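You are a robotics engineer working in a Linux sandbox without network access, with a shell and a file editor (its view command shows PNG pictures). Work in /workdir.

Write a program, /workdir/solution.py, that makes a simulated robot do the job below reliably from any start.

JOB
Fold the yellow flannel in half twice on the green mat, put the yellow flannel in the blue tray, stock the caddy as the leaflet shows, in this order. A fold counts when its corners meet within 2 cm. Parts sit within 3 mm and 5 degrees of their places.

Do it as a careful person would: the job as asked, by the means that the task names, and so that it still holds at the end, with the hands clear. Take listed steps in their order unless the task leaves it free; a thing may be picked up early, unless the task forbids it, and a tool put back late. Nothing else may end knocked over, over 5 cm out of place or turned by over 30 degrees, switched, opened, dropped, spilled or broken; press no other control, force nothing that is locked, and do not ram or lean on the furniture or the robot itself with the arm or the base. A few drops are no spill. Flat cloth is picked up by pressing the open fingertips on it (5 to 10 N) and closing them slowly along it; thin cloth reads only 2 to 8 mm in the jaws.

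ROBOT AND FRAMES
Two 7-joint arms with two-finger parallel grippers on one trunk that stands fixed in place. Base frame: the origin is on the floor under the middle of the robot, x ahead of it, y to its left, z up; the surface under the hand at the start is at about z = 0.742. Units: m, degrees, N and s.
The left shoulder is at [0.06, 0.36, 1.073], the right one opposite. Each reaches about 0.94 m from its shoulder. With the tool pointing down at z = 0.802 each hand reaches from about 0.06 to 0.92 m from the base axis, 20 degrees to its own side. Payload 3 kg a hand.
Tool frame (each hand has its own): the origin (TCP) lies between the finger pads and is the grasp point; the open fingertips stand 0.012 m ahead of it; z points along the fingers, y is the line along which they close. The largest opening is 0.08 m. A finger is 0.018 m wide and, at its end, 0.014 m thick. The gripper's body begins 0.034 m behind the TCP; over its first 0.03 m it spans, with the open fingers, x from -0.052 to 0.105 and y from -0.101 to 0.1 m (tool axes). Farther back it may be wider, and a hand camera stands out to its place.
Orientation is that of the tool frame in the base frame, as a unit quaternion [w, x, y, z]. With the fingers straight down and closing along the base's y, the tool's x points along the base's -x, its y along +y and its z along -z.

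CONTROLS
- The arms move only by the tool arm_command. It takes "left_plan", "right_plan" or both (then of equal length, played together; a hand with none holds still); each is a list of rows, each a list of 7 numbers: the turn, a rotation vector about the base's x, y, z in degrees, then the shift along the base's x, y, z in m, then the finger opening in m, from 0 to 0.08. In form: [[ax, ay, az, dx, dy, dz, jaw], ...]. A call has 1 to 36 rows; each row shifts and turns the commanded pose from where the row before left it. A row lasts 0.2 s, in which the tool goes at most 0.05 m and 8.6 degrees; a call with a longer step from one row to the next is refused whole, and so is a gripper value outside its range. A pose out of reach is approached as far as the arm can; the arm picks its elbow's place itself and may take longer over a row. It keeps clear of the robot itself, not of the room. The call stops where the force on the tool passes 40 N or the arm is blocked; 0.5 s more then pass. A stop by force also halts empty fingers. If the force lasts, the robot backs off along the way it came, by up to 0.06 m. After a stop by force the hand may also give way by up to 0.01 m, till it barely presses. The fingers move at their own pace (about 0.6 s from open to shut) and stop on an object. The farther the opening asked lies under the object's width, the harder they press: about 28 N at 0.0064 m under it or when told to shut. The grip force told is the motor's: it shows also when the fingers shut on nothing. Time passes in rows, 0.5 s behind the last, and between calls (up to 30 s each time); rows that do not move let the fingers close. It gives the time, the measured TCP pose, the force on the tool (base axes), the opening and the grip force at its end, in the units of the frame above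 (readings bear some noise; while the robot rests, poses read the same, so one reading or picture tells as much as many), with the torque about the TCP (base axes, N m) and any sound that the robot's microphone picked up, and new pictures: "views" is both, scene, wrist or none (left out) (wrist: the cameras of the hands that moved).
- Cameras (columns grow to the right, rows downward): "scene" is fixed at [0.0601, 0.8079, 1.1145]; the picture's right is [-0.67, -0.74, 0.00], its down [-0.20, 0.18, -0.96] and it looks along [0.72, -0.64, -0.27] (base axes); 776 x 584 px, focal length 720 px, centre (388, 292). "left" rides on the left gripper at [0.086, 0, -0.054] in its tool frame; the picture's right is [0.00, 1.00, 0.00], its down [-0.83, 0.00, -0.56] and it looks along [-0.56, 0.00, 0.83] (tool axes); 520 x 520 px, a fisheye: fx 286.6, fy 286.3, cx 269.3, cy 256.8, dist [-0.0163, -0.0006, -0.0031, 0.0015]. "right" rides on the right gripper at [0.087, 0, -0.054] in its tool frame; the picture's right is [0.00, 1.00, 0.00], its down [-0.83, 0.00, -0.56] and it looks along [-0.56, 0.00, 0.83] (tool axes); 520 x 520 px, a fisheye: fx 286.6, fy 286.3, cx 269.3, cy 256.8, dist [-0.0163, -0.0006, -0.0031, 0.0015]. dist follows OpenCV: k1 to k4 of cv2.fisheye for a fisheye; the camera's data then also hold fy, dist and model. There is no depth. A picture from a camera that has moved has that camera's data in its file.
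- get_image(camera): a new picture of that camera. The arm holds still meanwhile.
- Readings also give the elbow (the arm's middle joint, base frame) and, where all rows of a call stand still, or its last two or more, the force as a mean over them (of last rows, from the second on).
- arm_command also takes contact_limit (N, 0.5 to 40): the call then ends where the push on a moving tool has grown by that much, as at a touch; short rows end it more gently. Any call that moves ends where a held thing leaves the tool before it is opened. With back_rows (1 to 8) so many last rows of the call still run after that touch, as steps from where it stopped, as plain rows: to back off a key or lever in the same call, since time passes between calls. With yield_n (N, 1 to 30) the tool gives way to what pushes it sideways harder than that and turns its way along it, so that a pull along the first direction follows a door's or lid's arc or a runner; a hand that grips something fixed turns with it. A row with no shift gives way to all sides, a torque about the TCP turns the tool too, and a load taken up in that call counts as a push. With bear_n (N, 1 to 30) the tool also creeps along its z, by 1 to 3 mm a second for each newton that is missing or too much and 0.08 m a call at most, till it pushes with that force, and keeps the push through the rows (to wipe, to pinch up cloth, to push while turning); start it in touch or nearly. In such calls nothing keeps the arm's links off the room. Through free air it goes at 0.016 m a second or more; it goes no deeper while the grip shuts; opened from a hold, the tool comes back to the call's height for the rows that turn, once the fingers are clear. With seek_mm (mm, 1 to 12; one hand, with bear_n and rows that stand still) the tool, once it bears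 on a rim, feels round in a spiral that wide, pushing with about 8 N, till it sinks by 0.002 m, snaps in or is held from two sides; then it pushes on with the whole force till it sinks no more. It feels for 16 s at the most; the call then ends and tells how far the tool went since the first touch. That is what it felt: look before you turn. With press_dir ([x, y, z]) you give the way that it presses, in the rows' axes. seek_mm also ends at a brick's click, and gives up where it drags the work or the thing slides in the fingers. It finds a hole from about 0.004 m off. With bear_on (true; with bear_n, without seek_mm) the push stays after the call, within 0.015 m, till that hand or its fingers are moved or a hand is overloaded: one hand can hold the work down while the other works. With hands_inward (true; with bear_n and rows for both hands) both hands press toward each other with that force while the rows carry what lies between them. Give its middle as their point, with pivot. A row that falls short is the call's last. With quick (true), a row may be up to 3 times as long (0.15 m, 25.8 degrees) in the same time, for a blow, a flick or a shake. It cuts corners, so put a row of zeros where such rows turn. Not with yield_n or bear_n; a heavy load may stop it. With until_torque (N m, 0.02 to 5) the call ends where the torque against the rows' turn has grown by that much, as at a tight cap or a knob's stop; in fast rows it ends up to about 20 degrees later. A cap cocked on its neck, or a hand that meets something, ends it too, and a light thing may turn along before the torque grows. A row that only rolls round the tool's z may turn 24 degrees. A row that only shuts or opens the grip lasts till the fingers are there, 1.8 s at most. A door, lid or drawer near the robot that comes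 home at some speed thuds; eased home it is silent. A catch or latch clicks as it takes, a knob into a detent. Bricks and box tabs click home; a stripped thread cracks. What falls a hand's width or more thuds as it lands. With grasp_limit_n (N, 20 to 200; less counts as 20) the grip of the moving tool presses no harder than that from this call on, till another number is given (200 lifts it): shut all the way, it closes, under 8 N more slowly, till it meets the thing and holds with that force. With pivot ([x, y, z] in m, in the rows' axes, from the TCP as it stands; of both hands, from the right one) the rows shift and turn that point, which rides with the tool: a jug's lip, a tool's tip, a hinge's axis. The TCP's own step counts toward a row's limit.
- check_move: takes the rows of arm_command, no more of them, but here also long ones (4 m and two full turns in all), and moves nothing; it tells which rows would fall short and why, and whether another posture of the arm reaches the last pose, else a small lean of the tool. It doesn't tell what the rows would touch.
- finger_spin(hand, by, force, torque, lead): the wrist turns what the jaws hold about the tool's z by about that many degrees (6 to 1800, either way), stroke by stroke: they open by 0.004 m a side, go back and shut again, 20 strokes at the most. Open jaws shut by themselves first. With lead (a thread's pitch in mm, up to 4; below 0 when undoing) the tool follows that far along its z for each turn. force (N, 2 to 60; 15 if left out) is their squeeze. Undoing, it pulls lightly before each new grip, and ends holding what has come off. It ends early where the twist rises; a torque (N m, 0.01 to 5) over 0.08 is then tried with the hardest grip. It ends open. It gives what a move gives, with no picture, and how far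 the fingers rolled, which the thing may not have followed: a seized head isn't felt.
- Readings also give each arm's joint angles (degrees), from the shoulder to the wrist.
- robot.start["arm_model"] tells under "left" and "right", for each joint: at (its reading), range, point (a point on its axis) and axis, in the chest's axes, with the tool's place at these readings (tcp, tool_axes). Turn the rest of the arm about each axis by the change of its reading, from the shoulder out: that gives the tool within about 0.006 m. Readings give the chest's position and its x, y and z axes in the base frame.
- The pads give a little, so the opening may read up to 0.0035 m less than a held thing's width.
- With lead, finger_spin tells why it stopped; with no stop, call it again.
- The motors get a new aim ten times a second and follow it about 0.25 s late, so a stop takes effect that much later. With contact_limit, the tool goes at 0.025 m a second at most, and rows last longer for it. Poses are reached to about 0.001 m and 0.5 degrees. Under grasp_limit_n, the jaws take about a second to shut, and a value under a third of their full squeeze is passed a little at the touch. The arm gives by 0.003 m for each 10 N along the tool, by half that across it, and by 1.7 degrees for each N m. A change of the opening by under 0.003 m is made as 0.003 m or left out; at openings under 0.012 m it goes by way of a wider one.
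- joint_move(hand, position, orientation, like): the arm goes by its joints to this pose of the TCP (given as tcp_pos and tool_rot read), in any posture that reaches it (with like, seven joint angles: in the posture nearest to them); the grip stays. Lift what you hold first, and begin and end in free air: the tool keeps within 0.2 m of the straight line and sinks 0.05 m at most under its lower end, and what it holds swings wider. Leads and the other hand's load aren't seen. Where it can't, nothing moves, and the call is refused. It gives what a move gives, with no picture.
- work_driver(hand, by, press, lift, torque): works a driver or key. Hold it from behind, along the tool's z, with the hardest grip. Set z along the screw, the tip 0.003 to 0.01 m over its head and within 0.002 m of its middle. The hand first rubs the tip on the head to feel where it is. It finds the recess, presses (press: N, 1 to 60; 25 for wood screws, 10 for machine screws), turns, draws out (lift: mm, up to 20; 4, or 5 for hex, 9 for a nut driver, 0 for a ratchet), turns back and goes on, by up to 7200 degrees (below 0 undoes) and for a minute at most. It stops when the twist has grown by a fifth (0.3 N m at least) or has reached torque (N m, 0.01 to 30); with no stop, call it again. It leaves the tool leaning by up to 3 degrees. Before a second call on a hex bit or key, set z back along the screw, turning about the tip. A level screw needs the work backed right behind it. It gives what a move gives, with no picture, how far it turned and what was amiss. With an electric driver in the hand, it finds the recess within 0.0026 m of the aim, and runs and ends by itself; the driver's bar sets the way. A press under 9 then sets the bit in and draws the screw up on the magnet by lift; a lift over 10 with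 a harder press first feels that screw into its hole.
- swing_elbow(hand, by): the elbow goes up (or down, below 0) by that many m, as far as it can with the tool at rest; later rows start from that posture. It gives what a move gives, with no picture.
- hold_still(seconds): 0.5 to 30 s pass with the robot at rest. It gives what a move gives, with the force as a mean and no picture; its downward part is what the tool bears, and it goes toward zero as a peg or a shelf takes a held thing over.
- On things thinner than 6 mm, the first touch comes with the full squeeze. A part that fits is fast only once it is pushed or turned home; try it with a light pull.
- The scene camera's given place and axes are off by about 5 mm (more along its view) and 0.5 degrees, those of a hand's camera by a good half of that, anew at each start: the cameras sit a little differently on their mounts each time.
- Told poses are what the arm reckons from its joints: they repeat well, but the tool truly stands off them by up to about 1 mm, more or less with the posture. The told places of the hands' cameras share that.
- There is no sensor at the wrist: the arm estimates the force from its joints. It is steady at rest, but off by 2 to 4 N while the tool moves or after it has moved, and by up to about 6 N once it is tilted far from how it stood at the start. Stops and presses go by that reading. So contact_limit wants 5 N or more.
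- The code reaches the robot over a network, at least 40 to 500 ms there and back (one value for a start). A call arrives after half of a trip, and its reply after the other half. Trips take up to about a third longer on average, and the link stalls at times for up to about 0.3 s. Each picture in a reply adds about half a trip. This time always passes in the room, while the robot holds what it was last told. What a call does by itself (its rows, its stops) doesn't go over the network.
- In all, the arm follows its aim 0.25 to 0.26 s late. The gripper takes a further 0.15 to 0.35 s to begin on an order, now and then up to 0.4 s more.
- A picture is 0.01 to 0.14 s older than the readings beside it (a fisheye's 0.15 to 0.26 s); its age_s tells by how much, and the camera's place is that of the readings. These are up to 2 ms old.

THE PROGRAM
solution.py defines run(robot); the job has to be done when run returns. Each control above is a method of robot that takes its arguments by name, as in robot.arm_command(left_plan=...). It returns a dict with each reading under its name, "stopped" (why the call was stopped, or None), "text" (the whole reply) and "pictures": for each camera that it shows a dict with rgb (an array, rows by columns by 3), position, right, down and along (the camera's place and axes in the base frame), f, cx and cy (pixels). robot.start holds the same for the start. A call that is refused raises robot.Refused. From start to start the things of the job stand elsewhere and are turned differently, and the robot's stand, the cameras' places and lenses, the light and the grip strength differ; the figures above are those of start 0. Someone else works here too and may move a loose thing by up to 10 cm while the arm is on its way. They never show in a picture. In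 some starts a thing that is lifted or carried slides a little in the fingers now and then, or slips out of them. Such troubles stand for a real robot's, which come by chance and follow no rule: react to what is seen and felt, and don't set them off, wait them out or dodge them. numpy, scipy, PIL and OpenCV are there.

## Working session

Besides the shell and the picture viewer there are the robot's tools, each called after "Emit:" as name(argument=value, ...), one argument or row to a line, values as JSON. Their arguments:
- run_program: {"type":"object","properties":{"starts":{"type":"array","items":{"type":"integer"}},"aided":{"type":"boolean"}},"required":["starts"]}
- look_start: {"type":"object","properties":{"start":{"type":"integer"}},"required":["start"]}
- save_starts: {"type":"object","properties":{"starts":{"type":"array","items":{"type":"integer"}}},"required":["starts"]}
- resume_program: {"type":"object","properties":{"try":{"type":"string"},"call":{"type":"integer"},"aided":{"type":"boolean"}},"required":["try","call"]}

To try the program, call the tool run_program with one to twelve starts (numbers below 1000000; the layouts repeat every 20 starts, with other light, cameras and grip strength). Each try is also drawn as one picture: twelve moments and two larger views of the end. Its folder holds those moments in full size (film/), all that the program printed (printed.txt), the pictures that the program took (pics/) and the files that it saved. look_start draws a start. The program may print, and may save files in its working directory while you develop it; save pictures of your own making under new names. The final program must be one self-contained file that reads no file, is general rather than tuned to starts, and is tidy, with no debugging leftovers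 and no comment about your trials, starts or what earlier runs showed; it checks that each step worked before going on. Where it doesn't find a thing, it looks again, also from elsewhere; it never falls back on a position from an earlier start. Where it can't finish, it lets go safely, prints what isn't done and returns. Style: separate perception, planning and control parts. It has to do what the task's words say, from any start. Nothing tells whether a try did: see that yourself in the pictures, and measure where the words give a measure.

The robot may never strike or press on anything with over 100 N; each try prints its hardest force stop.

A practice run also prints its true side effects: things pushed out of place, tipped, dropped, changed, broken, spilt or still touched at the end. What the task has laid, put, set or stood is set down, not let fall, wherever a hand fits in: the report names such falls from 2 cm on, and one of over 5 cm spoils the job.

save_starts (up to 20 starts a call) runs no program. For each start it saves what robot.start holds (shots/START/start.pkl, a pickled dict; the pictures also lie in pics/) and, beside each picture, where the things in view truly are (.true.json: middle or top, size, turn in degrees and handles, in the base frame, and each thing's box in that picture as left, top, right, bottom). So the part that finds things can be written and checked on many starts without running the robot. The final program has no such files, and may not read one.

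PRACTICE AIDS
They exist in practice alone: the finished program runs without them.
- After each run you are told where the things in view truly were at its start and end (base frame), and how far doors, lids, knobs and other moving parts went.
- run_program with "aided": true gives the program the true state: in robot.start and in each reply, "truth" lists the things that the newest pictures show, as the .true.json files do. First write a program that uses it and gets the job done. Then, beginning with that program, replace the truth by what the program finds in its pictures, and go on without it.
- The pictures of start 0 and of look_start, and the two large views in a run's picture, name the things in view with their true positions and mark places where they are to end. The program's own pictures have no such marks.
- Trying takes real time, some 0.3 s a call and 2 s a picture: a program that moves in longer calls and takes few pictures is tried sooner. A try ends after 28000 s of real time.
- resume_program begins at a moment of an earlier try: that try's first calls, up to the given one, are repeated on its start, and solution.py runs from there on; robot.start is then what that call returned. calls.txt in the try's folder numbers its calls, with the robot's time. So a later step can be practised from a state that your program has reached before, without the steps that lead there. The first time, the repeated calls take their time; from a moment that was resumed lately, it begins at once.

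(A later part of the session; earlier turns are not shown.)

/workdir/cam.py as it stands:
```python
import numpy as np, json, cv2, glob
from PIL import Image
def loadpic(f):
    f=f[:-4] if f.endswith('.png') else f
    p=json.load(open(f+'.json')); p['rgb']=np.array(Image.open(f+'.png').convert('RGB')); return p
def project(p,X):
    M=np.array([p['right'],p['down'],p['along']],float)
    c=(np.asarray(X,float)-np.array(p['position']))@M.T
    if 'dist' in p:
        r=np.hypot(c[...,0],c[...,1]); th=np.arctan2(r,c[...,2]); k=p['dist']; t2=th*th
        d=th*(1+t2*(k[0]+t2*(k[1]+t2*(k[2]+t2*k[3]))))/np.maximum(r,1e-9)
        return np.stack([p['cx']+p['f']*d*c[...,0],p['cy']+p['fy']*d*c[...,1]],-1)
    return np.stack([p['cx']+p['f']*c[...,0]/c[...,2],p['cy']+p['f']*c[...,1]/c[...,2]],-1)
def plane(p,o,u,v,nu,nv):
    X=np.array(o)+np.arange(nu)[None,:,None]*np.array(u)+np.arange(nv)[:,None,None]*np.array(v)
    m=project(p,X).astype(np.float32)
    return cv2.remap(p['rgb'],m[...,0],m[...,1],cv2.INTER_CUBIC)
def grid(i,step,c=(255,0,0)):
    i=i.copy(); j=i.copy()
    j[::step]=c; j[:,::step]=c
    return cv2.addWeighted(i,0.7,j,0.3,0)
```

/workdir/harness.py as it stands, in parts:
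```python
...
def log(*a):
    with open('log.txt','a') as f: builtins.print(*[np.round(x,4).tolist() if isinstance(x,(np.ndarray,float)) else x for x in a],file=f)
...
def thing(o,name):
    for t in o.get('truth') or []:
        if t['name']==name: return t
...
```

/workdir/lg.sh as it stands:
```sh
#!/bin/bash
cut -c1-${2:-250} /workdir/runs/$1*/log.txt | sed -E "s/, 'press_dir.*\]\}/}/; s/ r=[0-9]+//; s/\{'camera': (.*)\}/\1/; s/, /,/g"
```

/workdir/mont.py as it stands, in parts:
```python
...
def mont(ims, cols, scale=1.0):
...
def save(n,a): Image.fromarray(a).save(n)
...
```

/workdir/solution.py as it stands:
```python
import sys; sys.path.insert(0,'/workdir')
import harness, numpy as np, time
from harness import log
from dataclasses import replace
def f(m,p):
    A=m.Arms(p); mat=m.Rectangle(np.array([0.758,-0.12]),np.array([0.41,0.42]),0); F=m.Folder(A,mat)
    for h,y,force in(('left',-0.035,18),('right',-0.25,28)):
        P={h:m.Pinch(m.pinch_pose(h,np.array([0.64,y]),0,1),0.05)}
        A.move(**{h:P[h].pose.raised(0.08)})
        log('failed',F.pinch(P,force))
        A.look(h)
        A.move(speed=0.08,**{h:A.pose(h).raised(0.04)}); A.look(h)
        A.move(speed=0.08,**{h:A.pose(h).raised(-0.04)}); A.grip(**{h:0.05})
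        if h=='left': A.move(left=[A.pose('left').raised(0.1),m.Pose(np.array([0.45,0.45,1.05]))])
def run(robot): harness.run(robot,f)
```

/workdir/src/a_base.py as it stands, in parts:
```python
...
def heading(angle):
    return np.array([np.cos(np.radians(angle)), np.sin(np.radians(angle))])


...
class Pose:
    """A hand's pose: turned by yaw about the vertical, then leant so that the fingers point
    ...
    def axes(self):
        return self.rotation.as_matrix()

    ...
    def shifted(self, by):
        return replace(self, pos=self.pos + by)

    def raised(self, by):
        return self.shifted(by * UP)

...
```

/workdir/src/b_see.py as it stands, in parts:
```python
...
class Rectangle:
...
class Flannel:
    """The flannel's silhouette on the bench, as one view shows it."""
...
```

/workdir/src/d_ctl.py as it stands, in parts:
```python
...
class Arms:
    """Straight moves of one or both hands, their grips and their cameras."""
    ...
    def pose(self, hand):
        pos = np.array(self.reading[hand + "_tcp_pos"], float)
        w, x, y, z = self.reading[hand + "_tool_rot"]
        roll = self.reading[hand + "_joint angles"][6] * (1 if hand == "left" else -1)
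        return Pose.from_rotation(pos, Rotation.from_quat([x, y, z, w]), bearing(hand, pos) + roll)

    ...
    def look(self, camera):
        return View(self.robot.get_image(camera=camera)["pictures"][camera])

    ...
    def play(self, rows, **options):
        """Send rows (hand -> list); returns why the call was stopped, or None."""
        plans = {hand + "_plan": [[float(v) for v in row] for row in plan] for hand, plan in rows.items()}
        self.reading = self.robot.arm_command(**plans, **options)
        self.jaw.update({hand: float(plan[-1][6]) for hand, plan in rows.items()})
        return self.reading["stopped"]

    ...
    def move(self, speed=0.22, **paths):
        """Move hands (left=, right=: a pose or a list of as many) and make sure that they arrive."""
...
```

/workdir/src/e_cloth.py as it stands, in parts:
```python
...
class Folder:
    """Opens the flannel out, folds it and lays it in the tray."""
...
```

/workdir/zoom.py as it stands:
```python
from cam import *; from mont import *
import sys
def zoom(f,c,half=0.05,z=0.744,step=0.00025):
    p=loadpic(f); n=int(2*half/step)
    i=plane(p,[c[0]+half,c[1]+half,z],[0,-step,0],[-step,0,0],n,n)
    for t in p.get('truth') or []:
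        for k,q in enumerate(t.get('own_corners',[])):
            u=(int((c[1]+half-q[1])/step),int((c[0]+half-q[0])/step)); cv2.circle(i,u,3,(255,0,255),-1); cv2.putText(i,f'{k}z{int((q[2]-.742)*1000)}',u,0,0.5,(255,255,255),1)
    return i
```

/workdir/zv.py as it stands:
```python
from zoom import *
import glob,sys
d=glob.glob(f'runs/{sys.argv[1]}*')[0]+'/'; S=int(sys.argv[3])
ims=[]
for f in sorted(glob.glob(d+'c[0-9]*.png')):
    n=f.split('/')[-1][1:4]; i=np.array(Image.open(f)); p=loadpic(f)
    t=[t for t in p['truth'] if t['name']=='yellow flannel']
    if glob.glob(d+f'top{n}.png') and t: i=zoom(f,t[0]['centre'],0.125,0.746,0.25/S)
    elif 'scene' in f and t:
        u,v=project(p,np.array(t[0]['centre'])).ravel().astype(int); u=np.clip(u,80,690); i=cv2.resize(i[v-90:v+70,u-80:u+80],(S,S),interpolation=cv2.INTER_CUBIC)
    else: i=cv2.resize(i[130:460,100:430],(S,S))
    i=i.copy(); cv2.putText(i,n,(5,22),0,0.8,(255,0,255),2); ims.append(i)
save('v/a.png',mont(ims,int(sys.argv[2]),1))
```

```bash
cd /workdir; ./lg.sh 026 200 | grep -v move ; python3 zv.py 026 4 330
```

```text
Traceback (most recent call last):
  File "/workdir/harness.py",line 54,in run
    try: (f or (lambda m,p:m.run(p)))(m,p)
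         ~~~~~~~~~~~~~~~~~~~~~~~~~~~~^^^^^
  File "solution.py",line 9,in f
    raise Trouble(f"the {hand} hand fell short of {np.round(path[-1].pos,3)}")
sol.Trouble: the left hand fell short of [ 0.64  -0.035  0.836]
Traceback (most recent call last):
  File "/workdir/zv.py", line 13, in <module>
    save('v/a.png',mont(ims,int(sys.argv[2]),1))
                   ~~~~^^^^^^^^^^^^^^^^^^^^^^^^
  File "/workdir/mont.py", line 5, in mont
    h=max(i.shape[0] for i in ims); w=max(i.shape[1] for i in ims)
ValueError: max() iterable argument is empty
```

```bash
cd /workdir; sed -i "s/^    for h,y,force in/    A.move(right=F.park('right'))\n&/" solution.py
```

```text
(no output)
```

Emit:
resume_program(
  try="015_start16",
  call=94,
  aided=true,
)

```text
start 16: the program ran to its end; ended at 247 s after 24 calls; force stops 1, the hardest at 40 N; side effects: pk cloth is still touched; picture: runs/027_start16/film.png
truly, at the start (base frame, m): yellow flannel middle [0.71, -0.179, 0.763], its own corners [[0.667, -0.08, 0.743], [0.755, -0.17, 0.743], [0.656, -0.277, 0.743], [0.766, -0.172, 0.773]], 20% lying open; green mat top [0.758, -0.12, 0.742], turned -90.0 degrees; tray top [0.728, -0.46, 0.744], turned -90.0 degrees; polishing caddy middle [0.844, 0.282, 0.756], turned -105.0 degrees; polish bottle middle [0.718, 0.316, 0.783], turned -35.0 degrees; large felt bob middle [0.679, 0.244, 0.771], turned -51.0 degrees; small felt bob middle [0.682, 0.125, 0.773], turned 137.0 degrees; compound bar middle [0.593, 0.26, 0.767], turned -9.0 degrees; compound bar middle [0.585, 0.2, 0.767], turned 28.0 degrees; compound bar middle [0.796, 0.129, 0.767], turned -141.0 degrees; blue tray middle [0.728, -0.46, 0.755], turned -90.0 degrees
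truly, at the end (base frame, m): yellow flannel middle [0.66, -0.136, 0.746], its own corners [[0.578, -0.023, 0.746], [0.587, -0.253, 0.743], [0.593, -0.303, 0.743], [0.591, 0.013, 0.743]], 48% lying open; green mat top [0.758, -0.12, 0.742], turned -90.0 degrees; tray top [0.728, -0.46, 0.744], turned -90.0 degrees; polishing caddy middle [0.844, 0.282, 0.756], turned -105.0 degrees; polish bottle middle [0.718, 0.316, 0.783], turned -35.0 degrees; large felt bob middle [0.679, 0.244, 0.771], turned -51.0 degrees; small felt bob middle [0.682, 0.125, 0.773], turned 137.0 degrees; compound bar middle [0.593, 0.26, 0.767], turned -9.0 degrees; compound bar middle [0.585, 0.2, 0.767], turned 28.0 degrees; compound bar middle [0.796, 0.129, 0.767], turned -141.0 degrees; blue tray middle [0.728, -0.46, 0.755], turned -90.0 degrees
```

```bash
cd /workdir; ./lg.sh 027 200 | grep -v move ; python3 zv.py 027 4 330
```

```text
[4] pinch>press t=206.1 {'bear_n': 18}  l:[0.6411,-0.0349,0.7557] F[-4.6,4.9,16.7] w0.0502 g0.4
share left 0.1562
[5] pinch t=207.9 {'bear_n': 18} STOP stopped in row 2 (left hand): the held thing left the tool; the commanded pose is now the  l:[0.6421,-0.0363,0.7561] F[-1.1,
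[6] pinch>press t=209.3 {'bear_n': 18}  l:[0.6426,-0.0367,0.7556] F[-5.7,3.7,17.2] w0.0348 g0.0
[7] pinch t=216.5 {'bear_n': 18}  l:[0.6448,-0.0386,0.7557] F[-3.1,1.7,18.4] w0.0039 g11.1
[8] pinch t=218.6   l:[0.6425,-0.0359,0.7577] F[-0.1,0.3,-0.3] w0.0029 g7.0
failed []
[9] look t= 'left'  [[0.59,-0.011,0.748],[0.578,-0.267,0.743],[0.591,-0.302,0.743],[0.591,0.013,0.743]] 0.46
[11] look t= 'left'  [[0.589,-0.015,0.778],[0.575,-0.26,0.743],[0.591,-0.302,0.743],[0.591,0.013,0.743]] 0.45
[13] grip t=227.6   l:[0.6421,-0.0361,0.7577] F[0.1,1.2,0.5] w0.0502 g0.1
[17] pinch>press t=237.6 {'bear_n': 28}  r:[0.6407,-0.25,0.7565] F[-12.9,-0.5,28.4] w0.0499 g0.1
share right 0.2455
[18] pinch t=240.7 {'bear_n': 28}  r:[0.6431,-0.2463,0.7563] F[-5.1,6.1,29.0] w0.0104 g33.2
[19] pinch t=241.7  STOP stopped in row 2 (right hand): the force on the tool passed its limit at 40 N (the reading r:[0.6435,-0.2472,0.7569] F[1.1,2.4,3.3] w0.0104 g32.8
failed []
[20] look t= 'right'  [[0.578,-0.023,0.747],[0.585,-0.254,0.743],[0.594,-0.3,0.743],[0.591,0.013,0.743]] 0.48
[22] look t= 'right'  [[0.578,-0.023,0.746],[0.59,-0.248,0.77],[0.594,-0.3,0.743],[0.591,0.013,0.743]] 0.47
[24] grip t=246.7   r:[0.6441,-0.246,0.7568] F[0.9,0.8,3.6] w0.0502 g0.1
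```

```bash
cd /workdir; cat > solution.py <<'E'
import sys; sys.path.insert(0,'/workdir')
import harness, numpy as np, time
from harness import log
from dataclasses import replace
def f(m,p):
    A=m.Arms(p); mat=m.Rectangle(np.array([0.758,-0.12]),np.array([0.41,0.42]),0); F=m.Folder(A,mat)
    def survey(x,y):
        A.jaw['right']=0.08
        A.move(right=[A.pose('right').raised(0.1),m.Pose(np.array([x-0.05,y,0.742+0.2]))])
        return m.Flannel(A.look('right'),np.array([x,y]))
    A.look('right')
    c=np.array(harness.thing(p.last,'yellow flannel')['own_corners']); c2=c[c[:,1]<-0.15].mean(0)[:2]; c1=c[c[:,1]>-0.15].mean(0)[:2]
    J=lambda: log(A.reading['right_joint angles'],A.reading['right_elbow'])
    def T(xy,z,yaw,lean,gap):
        P=m.Pose(np.zeros(3),yaw,np.array(lean,float)); ax=P.axes
        return P.shifted(m.at(xy,z)-0.012*ax[:,2]+gap/2*ax[:,1])
    d=m.heading(45); A.jaw['right']=j=0.08
    S=lambda s,z,l=20,g=j:T(c2+s*d,z,-45,l*d,g)
    A.move(right=[S(-0.015,0.80),S(-0.015,0.75)]); J()
    A.move(speed=0.05,right=[S(-0.014,0.724),S(0.005,0.725)]); A.look('right')
    A.move(speed=0.04,right=[S(0.012,0.738),S(0.018,0.749),S(0.034,0.75,15)]); A.look('right')
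    n=A.pose('right').axes[:,1]
    A.play({'right':[[0,0,0,*(-n*j/2/6),w] for w in (0.066,0.052,0.038,0.024,0.011,0)]+[[0]*7]*2}); A.look('right')
    a0=c2+0.034*d; a1=c1+0.034*m.heading(-45); mid=(a0+a1)/2; R=(a1-a0)/2
    def arc(a):
        s=np.sin(np.radians(a)); return T(mid-R*np.cos(np.radians(a)),0.75+0.004*a/180+1.0*np.linalg.norm(R)*s,-45+a/2,[10+12*s,10*np.cos(np.radians(a))],0)
    A.move(speed=0.15,right=[arc(a) for a in range(15,91,15)]); A.look('scene'); J()
    A.move(speed=0.15,right=[arc(a) for a in range(105,136,15)]); A.look('scene')
    A.move(speed=0.15,right=[arc(a) for a in (150,165,180)]); A.look('scene'); A.look('right'); J()
    n=A.pose('right').axes[:,1]*[1,1,0]
    A.play({'right':[[0,0,0,*(n*0.007+[0,0,0.002]),w] for w in (0.014,0.028,0.042,0.056)]+[[0]*6+[0.056]]*2})
    survey(0.62,-0.08); A.look('scene')
def run(robot): harness.run(robot,f)
E
```

```text
(no output)
```

Emit:
resume_program(
  try="024_start16",
  call=93,
  aided=true,
)

```text
start 16: the program ran to its end; ended at 208 s after 5 calls; force stops 1, the hardest at 47 N; side effects: pk cloth is still touched; picture: runs/028_start16/film.png
truly, at the start (base frame, m): yellow flannel middle [0.71, -0.179, 0.763], its own corners [[0.667, -0.08, 0.743], [0.755, -0.17, 0.743], [0.656, -0.277, 0.743], [0.766, -0.172, 0.773]], 20% lying open; green mat top [0.758, -0.12, 0.742], turned -90.0 degrees; tray top [0.728, -0.46, 0.744], turned -90.0 degrees; polishing caddy middle [0.844, 0.282, 0.756], turned -105.0 degrees; polish bottle middle [0.718, 0.316, 0.783], turned -35.0 degrees; large felt bob middle [0.679, 0.244, 0.771], turned -51.0 degrees; small felt bob middle [0.682, 0.125, 0.773], turned 137.0 degrees; compound bar middle [0.593, 0.26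, 0.767], turned -9.0 degrees; compound bar middle [0.585, 0.2, 0.767], turned 28.0 degrees; compound bar middle [0.796, 0.129, 0.767], turned -141.0 degrees; blue tray middle [0.728, -0.46, 0.755], turned -90.0 degrees
truly, at the end (base frame, m): yellow flannel middle [0.597, -0.141, 0.744], its own corners [[0.527, 0.018, 0.734], [0.529, -0.285, 0.754], [0.535, -0.289, 0.747], [0.535, 0.009, 0.73]], 50% lying open; green mat top [0.758, -0.12, 0.742], turned -90.0 degrees; tray top [0.728, -0.46, 0.744], turned -90.0 degrees; polishing caddy middle [0.844, 0.282, 0.756], turned -105.0 degrees; polish bottle middle [0.718, 0.316, 0.783], turned -35.0 degrees; large felt bob middle [0.679, 0.244, 0.771], turned -51.0 degrees; small felt bob middle [0.682, 0.125, 0.773], turned 137.0 degrees; compound bar middle [0.593, 0.26, 0.767], turned -9.0 degrees; compound bar middle [0.585, 0.2, 0.767], turned 28.0 degrees; compound bar middle [0.796, 0.129, 0.767], turned -141.0 degrees; blue tray middle [0.728, -0.46, 0.755], turned -90.0 degrees
EXC Trouble('stopped in row 7 (right hand): the force on the tool passed its limit at 47 N (the readings are from after the stop); the commanded pose is now the measured one') at call 5
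```

```bash
cd /workdir; ./lg.sh 028 200 ; python3 zv.py 028 5 330
```

```text
[1] look t= 'right'  [[0.527,0.018,0.734],[0.527,-0.291,0.733],[0.53,-0.301,0.733],[0.535,0.009,0.73]] 0.5
[2] move t=204.2   r:[0.5415,-0.2829,0.7753] F[0.2,0.9,2.7] w0.0801 g0.1
[-20.7,30.2,33.3,141.4,49.4,-5.0,1.8] [0.2799,-0.3949,1.3121]
[3] move t=205.9   r:[0.5558,-0.2689,0.7501] F[-1.1,-0.9,1.9] w0.0801 g0.1
[4] look t= 'right'  [[0.527,0.018,0.734],[0.528,-0.29,0.738],[0.534,-0.297,0.734],[0.535,0.009,0.73]] 0.5
[5] move t=208.1  STOP stopped in row 7 (right hand): the force on the tool passed its limit at 47 N (the reading r:[0.5581,-0.2599,0.7618] F[-2.2,-0.4,2.0] w0.0801 g0.5
Traceback (most recent call last):
  File "/workdir/harness.py",line 54,in run
    try: (f or (lambda m,p:m.run(p)))(m,p)
         ~~~~~~~~~~~~~~~~~~~~~~~~~~~~^^^^^
  File "solution.py",line 21,in f
    A.move(speed=0.04,right=[S(0.012,0.738),S(0.018,0.749),S(0.034,0.75,15)]); A.look('right')
    ~~~~~~^^^^^^^^^^^^^^^^^^^^^^^^^^^^^^^^^^^^^^^^^^^^^^^^^^^^^^^^^^^^^^^^^^^
  File "sol.py",line 447,in move
    raise Trouble(stopped)
sol.Trouble: stopped in row 7 (right hand): the force on the tool passed its limit at 47 N (the readings are from after the stop); the commanded pose is now the measured one
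```

```bash
cd /workdir; cat > /tmp/a.py <<'E'
import sys,glob; sys.path.insert(0,'/workdir')
from zoom import *
ims=[]
for f,c in(('runs/028_start16/c001_right.png',(0.55,-0.32)),('runs/028_start16/c001_right.png',(0.55,0.04))):
    i=zoom(f,c,0.04,0.740,0.0002)
    for x in (0.53,0.54,0.55,0.56):
        v=int((c[0]+0.04-x)/0.0002); cv2.line(i,(0,v),(40,v),(255,255,255),1); cv2.putText(i,str(x),(42,v+4),0,0.4,(255,255,255))
    ims.append(i)
ims.append(np.array(Image.open('runs/028_start16/c004_right.png'))[120:])
save('v/a.png',mont(ims,3,1))
E
python3 /tmp/a.py
```

```text
(no output)
```

View /workdir/v/a.png

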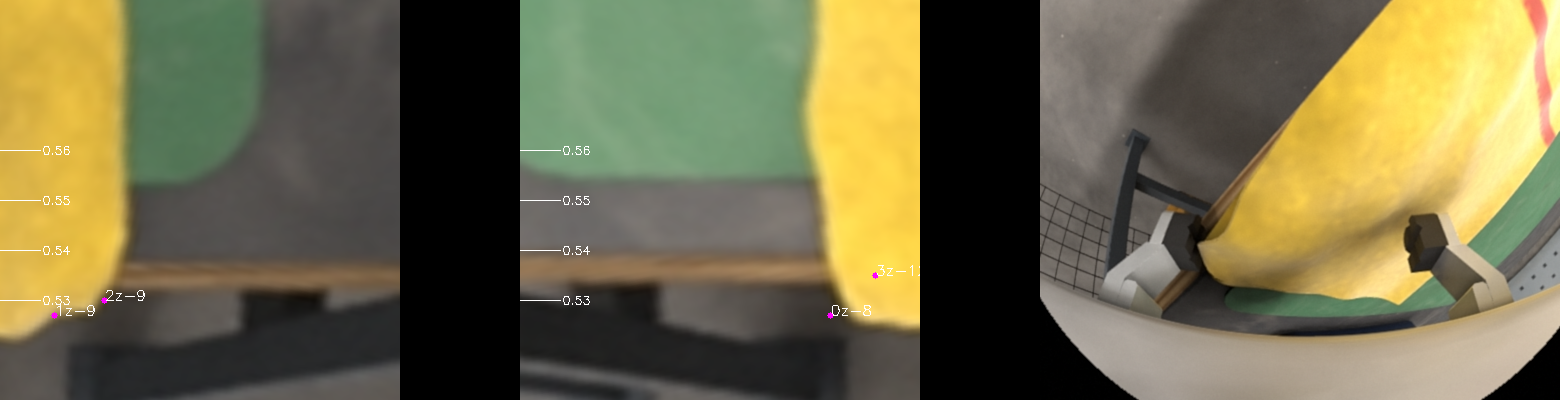

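```bash
cd /workdir; wc -l src/*.py harness.py solution.py; cat src/a_base.py src/b_see.py
```

```text
  120 src/a_base.py
  260 src/b_see.py
   76 src/d_ctl.py
  193 src/e_cloth.py
   11 src/z_run.py
   62 harness.py
   33 solution.py
  755 total
"""Fold the flannel twice on the mat, lay it in the tray, then stock the polishing caddy.

The file has four parts: geometry, perception, planning and control; run() is at the end.
Lengths are in metres, angles in degrees, all places in the robot's base frame.
"""
import itertools
from dataclasses import dataclass, field, replace

import cv2
import numpy as np
from scipy import ndimage, optimize
from scipy.spatial.transform import Rotation

# ======================================================================================
# Geometry
# ======================================================================================

HANDS = ("left", "right")
SHOULDER = {"left": np.array([0.06, 0.36, 1.073]), "right": np.array([0.06, -0.36, 1.073])}
WRIST_BEHIND, WRIST_ASIDE = 0.207, 0.088    # the wrist's centre as seen from the TCP
EASY_STRETCH, FULL_STRETCH = 0.700, 0.716   # shoulder to wrist: with room to spare, and at most
TIP_AHEAD, FINGER_HALF_WIDTH, JAW_MAX = 0.012, 0.009, 0.08
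FINGERS_DOWN = Rotation.from_matrix(np.diag([-1.0, 1.0, -1.0]))
MAT_Z, BENCH_Z = 0.742, 0.740
UP = np.array([0.0, 0.0, 1.0])


class Trouble(Exception):
    """A step did not work out; the message says how."""


def unit(v):
    v = np.asarray(v, float)
    return v / max(np.linalg.norm(v), 1e-12)


def heading(angle):
    return np.array([np.cos(np.radians(angle)), np.sin(np.radians(angle))])


def angle_of(v):
    return float(np.degrees(np.arctan2(v[1], v[0])))


def wrap(angle, period=360.0):
    return (angle + period / 2) % period - period / 2


def left_of(v):
    return np.array([-v[1], v[0]])


def at(xy, z):
    return np.array([xy[0], xy[1], z], float)


def turn2d(angle):
    return np.column_stack([heading(angle), left_of(heading(angle))])


@dataclass(frozen=True, eq=False)
class Pose:
    """A hand's pose: turned by yaw about the vertical, then leant so that the fingers point
    along the level vector lean, by as many degrees as it is long. At yaw 0 the fingers close
    along y and the camera is on the robot's side. Yaw is not wrapped: it follows the wrist."""
    pos: np.ndarray
    yaw: float = 0.0
    lean: np.ndarray = field(default_factory=lambda: np.zeros(2))

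    @property
    def rotation(self):
        leaning = Rotation.from_rotvec([self.lean[1], -self.lean[0], 0], degrees=True)
        return leaning * Rotation.from_euler("z", self.yaw, degrees=True) * FINGERS_DOWN

    @property
    def axes(self):
        return self.rotation.as_matrix()

    @staticmethod
    def from_rotation(pos, rotation, near_yaw):
        fingers = rotation.as_matrix()[:, 2]
        lean = unit(fingers[:2]) * np.degrees(np.arccos(np.clip(-fingers[2], -1, 1)))
        rest = rotation.as_matrix().T @ Pose(pos, 0.0, lean).axes
        yaw = np.degrees(np.arctan2(rest[1, 0], rest[0, 0]))
        return Pose(np.asarray(pos, float), near_yaw + wrap(yaw - near_yaw), lean)

    def shifted(self, by):
        return replace(self, pos=self.pos + by)

    def raised(self, by):
        return self.shifted(by * UP)

    def blend(self, other, share):
        return Pose(self.pos + share * (other.pos - self.pos), self.yaw + share * (other.yaw - self.yaw),
                    self.lean + share * (other.lean - self.lean))


def bearing(hand, pos):
    """The direction from the hand's shoulder to a place."""
    return angle_of(np.asarray(pos)[:2] - SHOULDER[hand][:2])


def stretch(hand, pose):
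    """How far from the shoulder the wrist must be for this pose."""
    fingers = pose.axes[:, 2]
    span = pose.pos - WRIST_BEHIND * fingers - SHOULDER[hand]
    along = span @ fingers
    return np.hypot(np.linalg.norm(span - along * fingers) - WRIST_ASIDE, along)


def reaching(hand, pos, yaw=0.0, most=60):
    """The pose at pos that leans away from the shoulder just as far as the arm's reach asks."""
    away = heading(bearing(hand, pos))
    for tilt in range(0, most + 1, 2):
        pose = Pose(np.asarray(pos, float), yaw, tilt * away)
        if stretch(hand, pose) < EASY_STRETCH:
            break
    return pose


# ======================================================================================
# Perception: cameras and colours
# ======================================================================================

class View:
    """A picture with its camera, white-balanced and held as brightness and two log colour ratios."""

    def __init__(self, picture):
        self.rgb = np.asarray(picture["rgb"])
        self.position = np.array(picture["position"], float)
        told = np.array([picture["right"], picture["down"], picture["along"]], float)
        self.axes = Rotation.from_matrix(told).as_matrix()
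        self.focal = np.array([picture["f"], picture.get("fy", picture["f"])], float)
        self.centre = np.array([picture["cx"], picture["cy"]], float)
        self.dist = np.array(picture["dist"], float) if "dist" in picture else None
        self.image = self._balanced(self.rgb)

    @staticmethod
    def _balanced(rgb):
        image = rgb.astype(np.float32) + 2
        light, red, blue = colour_ratios(cv2.blur(image, (5, 5))[40:330:4, 60:-60:4])
        grey = (np.abs(red) < 0.16) & (np.abs(blue + 0.03) < 0.2) & (light > 25) & (light < 130)
        if grey.sum() > 150:
            image *= np.exp([-np.median(red[grey]), 0, -np.median(blue[grey])]).astype(np.float32)
        return image

    def project(self, points):
        local = (np.asarray(points, float) - self.position) @ self.axes.T
        if self.dist is None:
            return self.centre + self.focal * local[..., :2] / np.maximum(local[..., 2:], 1e-6)
        radius = np.maximum(np.hypot(local[..., 0], local[..., 1]), 1e-9)
        return self.centre + self.focal * local[..., :2] * (self._bent(np.arctan2(radius, local[..., 2])) / radius)[..., None]

    def _bent(self, theta):
        t2, k = theta * theta, self.dist
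        return theta * (1 + t2 * (k[0] + t2 * (k[1] + t2 * (k[2] + t2 * k[3]))))

    def rays(self, pixels):
        flat = (np.asarray(pixels, float) - self.centre) / self.focal
        if self.dist is None:
            local = np.concatenate([flat, np.ones_like(flat[..., :1])], -1)
            return local / np.linalg.norm(local, axis=-1, keepdims=True) @ self.axes
        bent = np.maximum(np.linalg.norm(flat, axis=-1, keepdims=True), 1e-9)
        theta = bent
        for _ in range(4):
            theta = theta * bent / self._bent(theta)
        return np.concatenate([flat / bent * np.sin(theta), np.cos(theta)], -1) @ self.axes

    def on_plane(self, pixels, z):
        rays = self.rays(pixels)
        return self.position + rays * (z - self.position[2]) / np.minimum(rays[..., 2:], -1e-6)

    def shows(self, pixels):
        """Whether pixels lie in the lens's circle and clear of the hand's own body."""
        u, v = pixels[..., 0], pixels[..., 1]
        inside = (u > 1) & (v > 1) & (u < self.rgb.shape[1] - 2) & (v < self.rgb.shape[0] - 2)
        if self.dist is None:
            return inside
        du, dv = u - self.centre[0], v - self.centre[1]
        return inside & (np.hypot(du, dv) < 290) & (dv < 175 - 0.0009 * du ** 2)


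def colour_ratios(image):
    """Brightness, log(red / green) and log(blue / green)."""
    return image.mean(-1), np.log(image[..., 0] / image[..., 1]), np.log(image[..., 2] / image[..., 1])


COLOURS = {
    "yellow": lambda light, red, blue: (red > -0.08) & (red < 0.42) & (blue < -0.32 - 1.3 * np.maximum(red, 0)),
    "warm": lambda light, red, blue: (red > -0.05) & (blue < -0.2 + 0.5 * np.maximum(red, 0)),
    "wood": lambda light, red, blue: (red > 0.1) & (red < 0.5) & (blue < -1.4 * red) & (blue > -0.25 - 1.6 * red),
    "orange": lambda light, red, blue: (red > 0.4) & (blue < -0.7 * red) & (blue > -1.6 * red),
    "red": lambda light, red, blue: (red > 0.45) & (blue > -0.55 * red),
    "blue": lambda light, red, blue: (red < -0.15) & (blue > 0.25),
    "green": lambda light, red, blue: (red < -0.17) & (blue < -0.08),
}


class Plan:
    """A view redrawn as seen from straight above, true to scale at the height z."""

    def __init__(self, view, low, high, z, step=0.001):
        self.low, self.step = np.asarray(low, float), step
        shape = np.round((np.asarray(high) - self.low) / step).astype(int)
        grid = self.low + step * np.moveaxis(np.indices(shape), 0, -1)
        pixels = view.project(np.dstack([grid, np.full(shape, z)])).astype(np.float32)
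        self.seen = view.shows(pixels)
        self.image = cv2.remap(view.image, pixels[..., 0], pixels[..., 1], cv2.INTER_LINEAR,
                               borderMode=cv2.BORDER_REPLICATE)
        self.ratios = colour_ratios(cv2.GaussianBlur(self.image, (0, 0), 0.0008 / step))

    def colour(self, name):
        return COLOURS[name](*self.ratios) & self.seen & (self.ratios[0] > 12)

    def places(self, cells):
        return self.low + self.step * np.asarray(cells, float)

    def sample(self, grid, places):
        cells = (np.asarray(places) - self.low) / self.step
        return ndimage.map_coordinates(grid.astype(np.float32), np.moveaxis(cells, -1, 0), order=1, cval=0.0)

    def outline(self, mask):
        """The anticlockwise outline of a mask's largest patch, in even steps."""
        contours, _ = cv2.findContours(mask.astype(np.uint8), cv2.RETR_EXTERNAL, cv2.CHAIN_APPROX_NONE)
        points = self.places(max(contours, key=cv2.contourArea)[:, 0, ::-1])
        if cv2.contourArea(points.astype(np.float32), oriented=True) < 0:
            points = points[::-1]
        points = ndimage.gaussian_filter1d(points, 1.0, axis=0, mode="wrap")
        walked = np.concatenate([[0], np.cumsum(np.linalg.norm(np.diff(points, axis=0), axis=1))])
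        even = np.arange(0, walked[-1], 0.001)
        return np.column_stack([np.interp(even, walked, points[:, k]) for k in (0, 1)])


def largest(mask):
    labels, count = ndimage.label(mask)
    if count == 0:
        return mask
    return labels == 1 + np.argmax(np.bincount(labels.ravel())[1:])


def disc(radius):
    return cv2.getStructuringElement(cv2.MORPH_ELLIPSE, (2 * radius + 1, 2 * radius + 1))


def opened(mask, radius):
    return cv2.morphologyEx(mask.astype(np.uint8), cv2.MORPH_OPEN, disc(radius)) > 0


def closed(mask, radius):
    return cv2.morphologyEx(mask.astype(np.uint8), cv2.MORPH_CLOSE, disc(radius)) > 0


def grown(mask, radius):
    return cv2.dilate(mask.astype(np.uint8), disc(radius)) > 0


@dataclass(frozen=True, eq=False)
class Rectangle:
    middle: np.ndarray
    size: np.ndarray        # along the axis at yaw, and across it
    yaw: float

    @staticmethod
    def around(points):
        """The smallest rectangle round some points, with its yaw within 45 degrees of x."""
        middle, size, yaw = cv2.minAreaRect((np.asarray(points) * 1000).astype(np.float32))
        swapped = round((yaw - wrap(yaw, 90)) / 90) % 2
        return Rectangle(np.array(middle) / 1000, np.array(size[::-1] if swapped else size) / 1000, wrap(yaw, 90))

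    def place(self, along, across):
        return self.middle + turn2d(self.yaw) @ [along, across]

    def local(self, places):
        return (np.asarray(places) - self.middle) @ turn2d(self.yaw)

    def outside_by(self, places):
        """How far places lie outside the rectangle; below 0 inside."""
        return (np.abs(self.local(places)) - self.size / 2).max(-1)

    @property
    def corners(self):
        return np.array([self.place(*(self.size / 2 * s)) for s in ((-1, -1), (1, -1), (1, 1), (-1, 1))])


def find_mat(view):
    """The green mat's rectangle, or None unless the view shows all of it."""
    plan = Plan(view, (0.35, -0.75), (1.2, 0.65), MAT_Z, 0.002)
    patch = largest(opened(plan.colour("green"), 5))
    if patch.sum() * plan.step ** 2 < 0.06:
        return None
    mat = Rectangle.around(plan.places(np.argwhere(patch)))
    return mat if np.all(mat.size > 0.36) and np.all(mat.size < 0.48) else None


# ======================================================================================
# Perception: the flannel
# ======================================================================================

FLANNEL_SIDE = 0.30
FLANNEL_Z = MAT_Z + 0.002


@dataclass(frozen=True, eq=False)
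class Corner:
    """A corner of an outline, with the directions of its two edges and how far they run straight."""
    tip: np.ndarray
    ahead: np.ndarray       # anticlockwise along the outline
    back: np.ndarray
    run_ahead: float
    run_back: float

    @property
    def angle(self):
        return float(np.degrees(np.arccos(np.clip(self.ahead @ self.back, -1, 1))))

    @property
    def inward(self):
        return unit(self.ahead + self.back)

    @property
    def square(self):
        return abs(self.angle - 90) < 14 and min(self.run_ahead, self.run_back) > 0.035


class Flannel:
    """The flannel's silhouette on the bench, as one view shows it."""

    def __init__(self, view, middle, z=FLANNEL_Z):
        self.view = view
        self.plan = plan = Plan(view, middle - (0.32, 0.36), middle + (0.32, 0.36), z)
        core = largest(closed(opened(plan.colour("yellow"), 2), 9))
        self.mask = ndimage.binary_fill_holes(largest(opened(plan.colour("warm") & grown(core, 6), 1)))
        self.area = self.mask.sum() * plan.step ** 2
        if self.area < 0.001:
            raise Trouble("the flannel is not in view")
        self.outline = plan.outline(self.mask)
        self.middle = plan.places(np.argwhere(self.mask).mean(0))
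        self.depth = (ndimage.distance_transform_edt(self.mask) - ndimage.distance_transform_edt(~self.mask)) * plan.step

    def inside_by(self, places):
        return self.plan.sample(self.depth + 1, places) - 1

    def farthest(self, direction):
        return self.outline[np.argmax(self.outline @ direction)]

    def corners(self):
        """The outline's sharp convex corners."""
        line, reach = self.outline, 18
        ahead, back = np.roll(line, -reach, 0) - line, np.roll(line, reach, 0) - line
        inner = np.degrees(np.arctan2(ahead[:, 0] * back[:, 1] - ahead[:, 1] * back[:, 0], (ahead * back).sum(1))) % 360
        peaks = np.flatnonzero((inner == ndimage.minimum_filter1d(inner, 2 * reach + 1, mode="wrap")) & (inner < 135))
        return [self._corner_at(index) for index in peaks]

    def _corner_at(self, index):
        edges = []
        for way in (1, -1):
            points = self.outline[(index + way * np.arange(4, 300)) % len(self.outline)]
            start = points[:28].mean(0)
            direction = unit(points[18:28].mean(0) - points[:10].mean(0))
            off = np.abs((points - start) @ left_of(direction)) > 0.002 + 0.1 * np.abs((points - start) @ direction)
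            edges.append((start, direction, 0.004 + 0.001 * (np.argmax(off) if off.any() else len(off))))
        (p, u, run_u), (q, v, run_v) = edges
        tip = self.outline[index]
        if abs(u @ left_of(v)) > 0.5:
            meeting = p + u * ((q - p) @ left_of(v)) / (u @ left_of(v))
            tip = meeting if np.linalg.norm(meeting - tip) < 0.006 else tip
        return Corner(tip, u, v, run_u, run_v)

    def free_edges(self):
        """Pairs of square corners, in anticlockwise order, that end one whole edge lying flat."""
        found = []
        for first, second in itertools.permutations([c for c in self.corners() if c.square], 2):
            edge = second.tip - first.tip
            along = unit(edge)
            if (abs(np.linalg.norm(edge) - FLANNEL_SIDE + 0.005) < 0.02
                    and first.ahead @ along > 0.94 and second.back @ along < -0.94):
                found.append((first, second))
        return found
```

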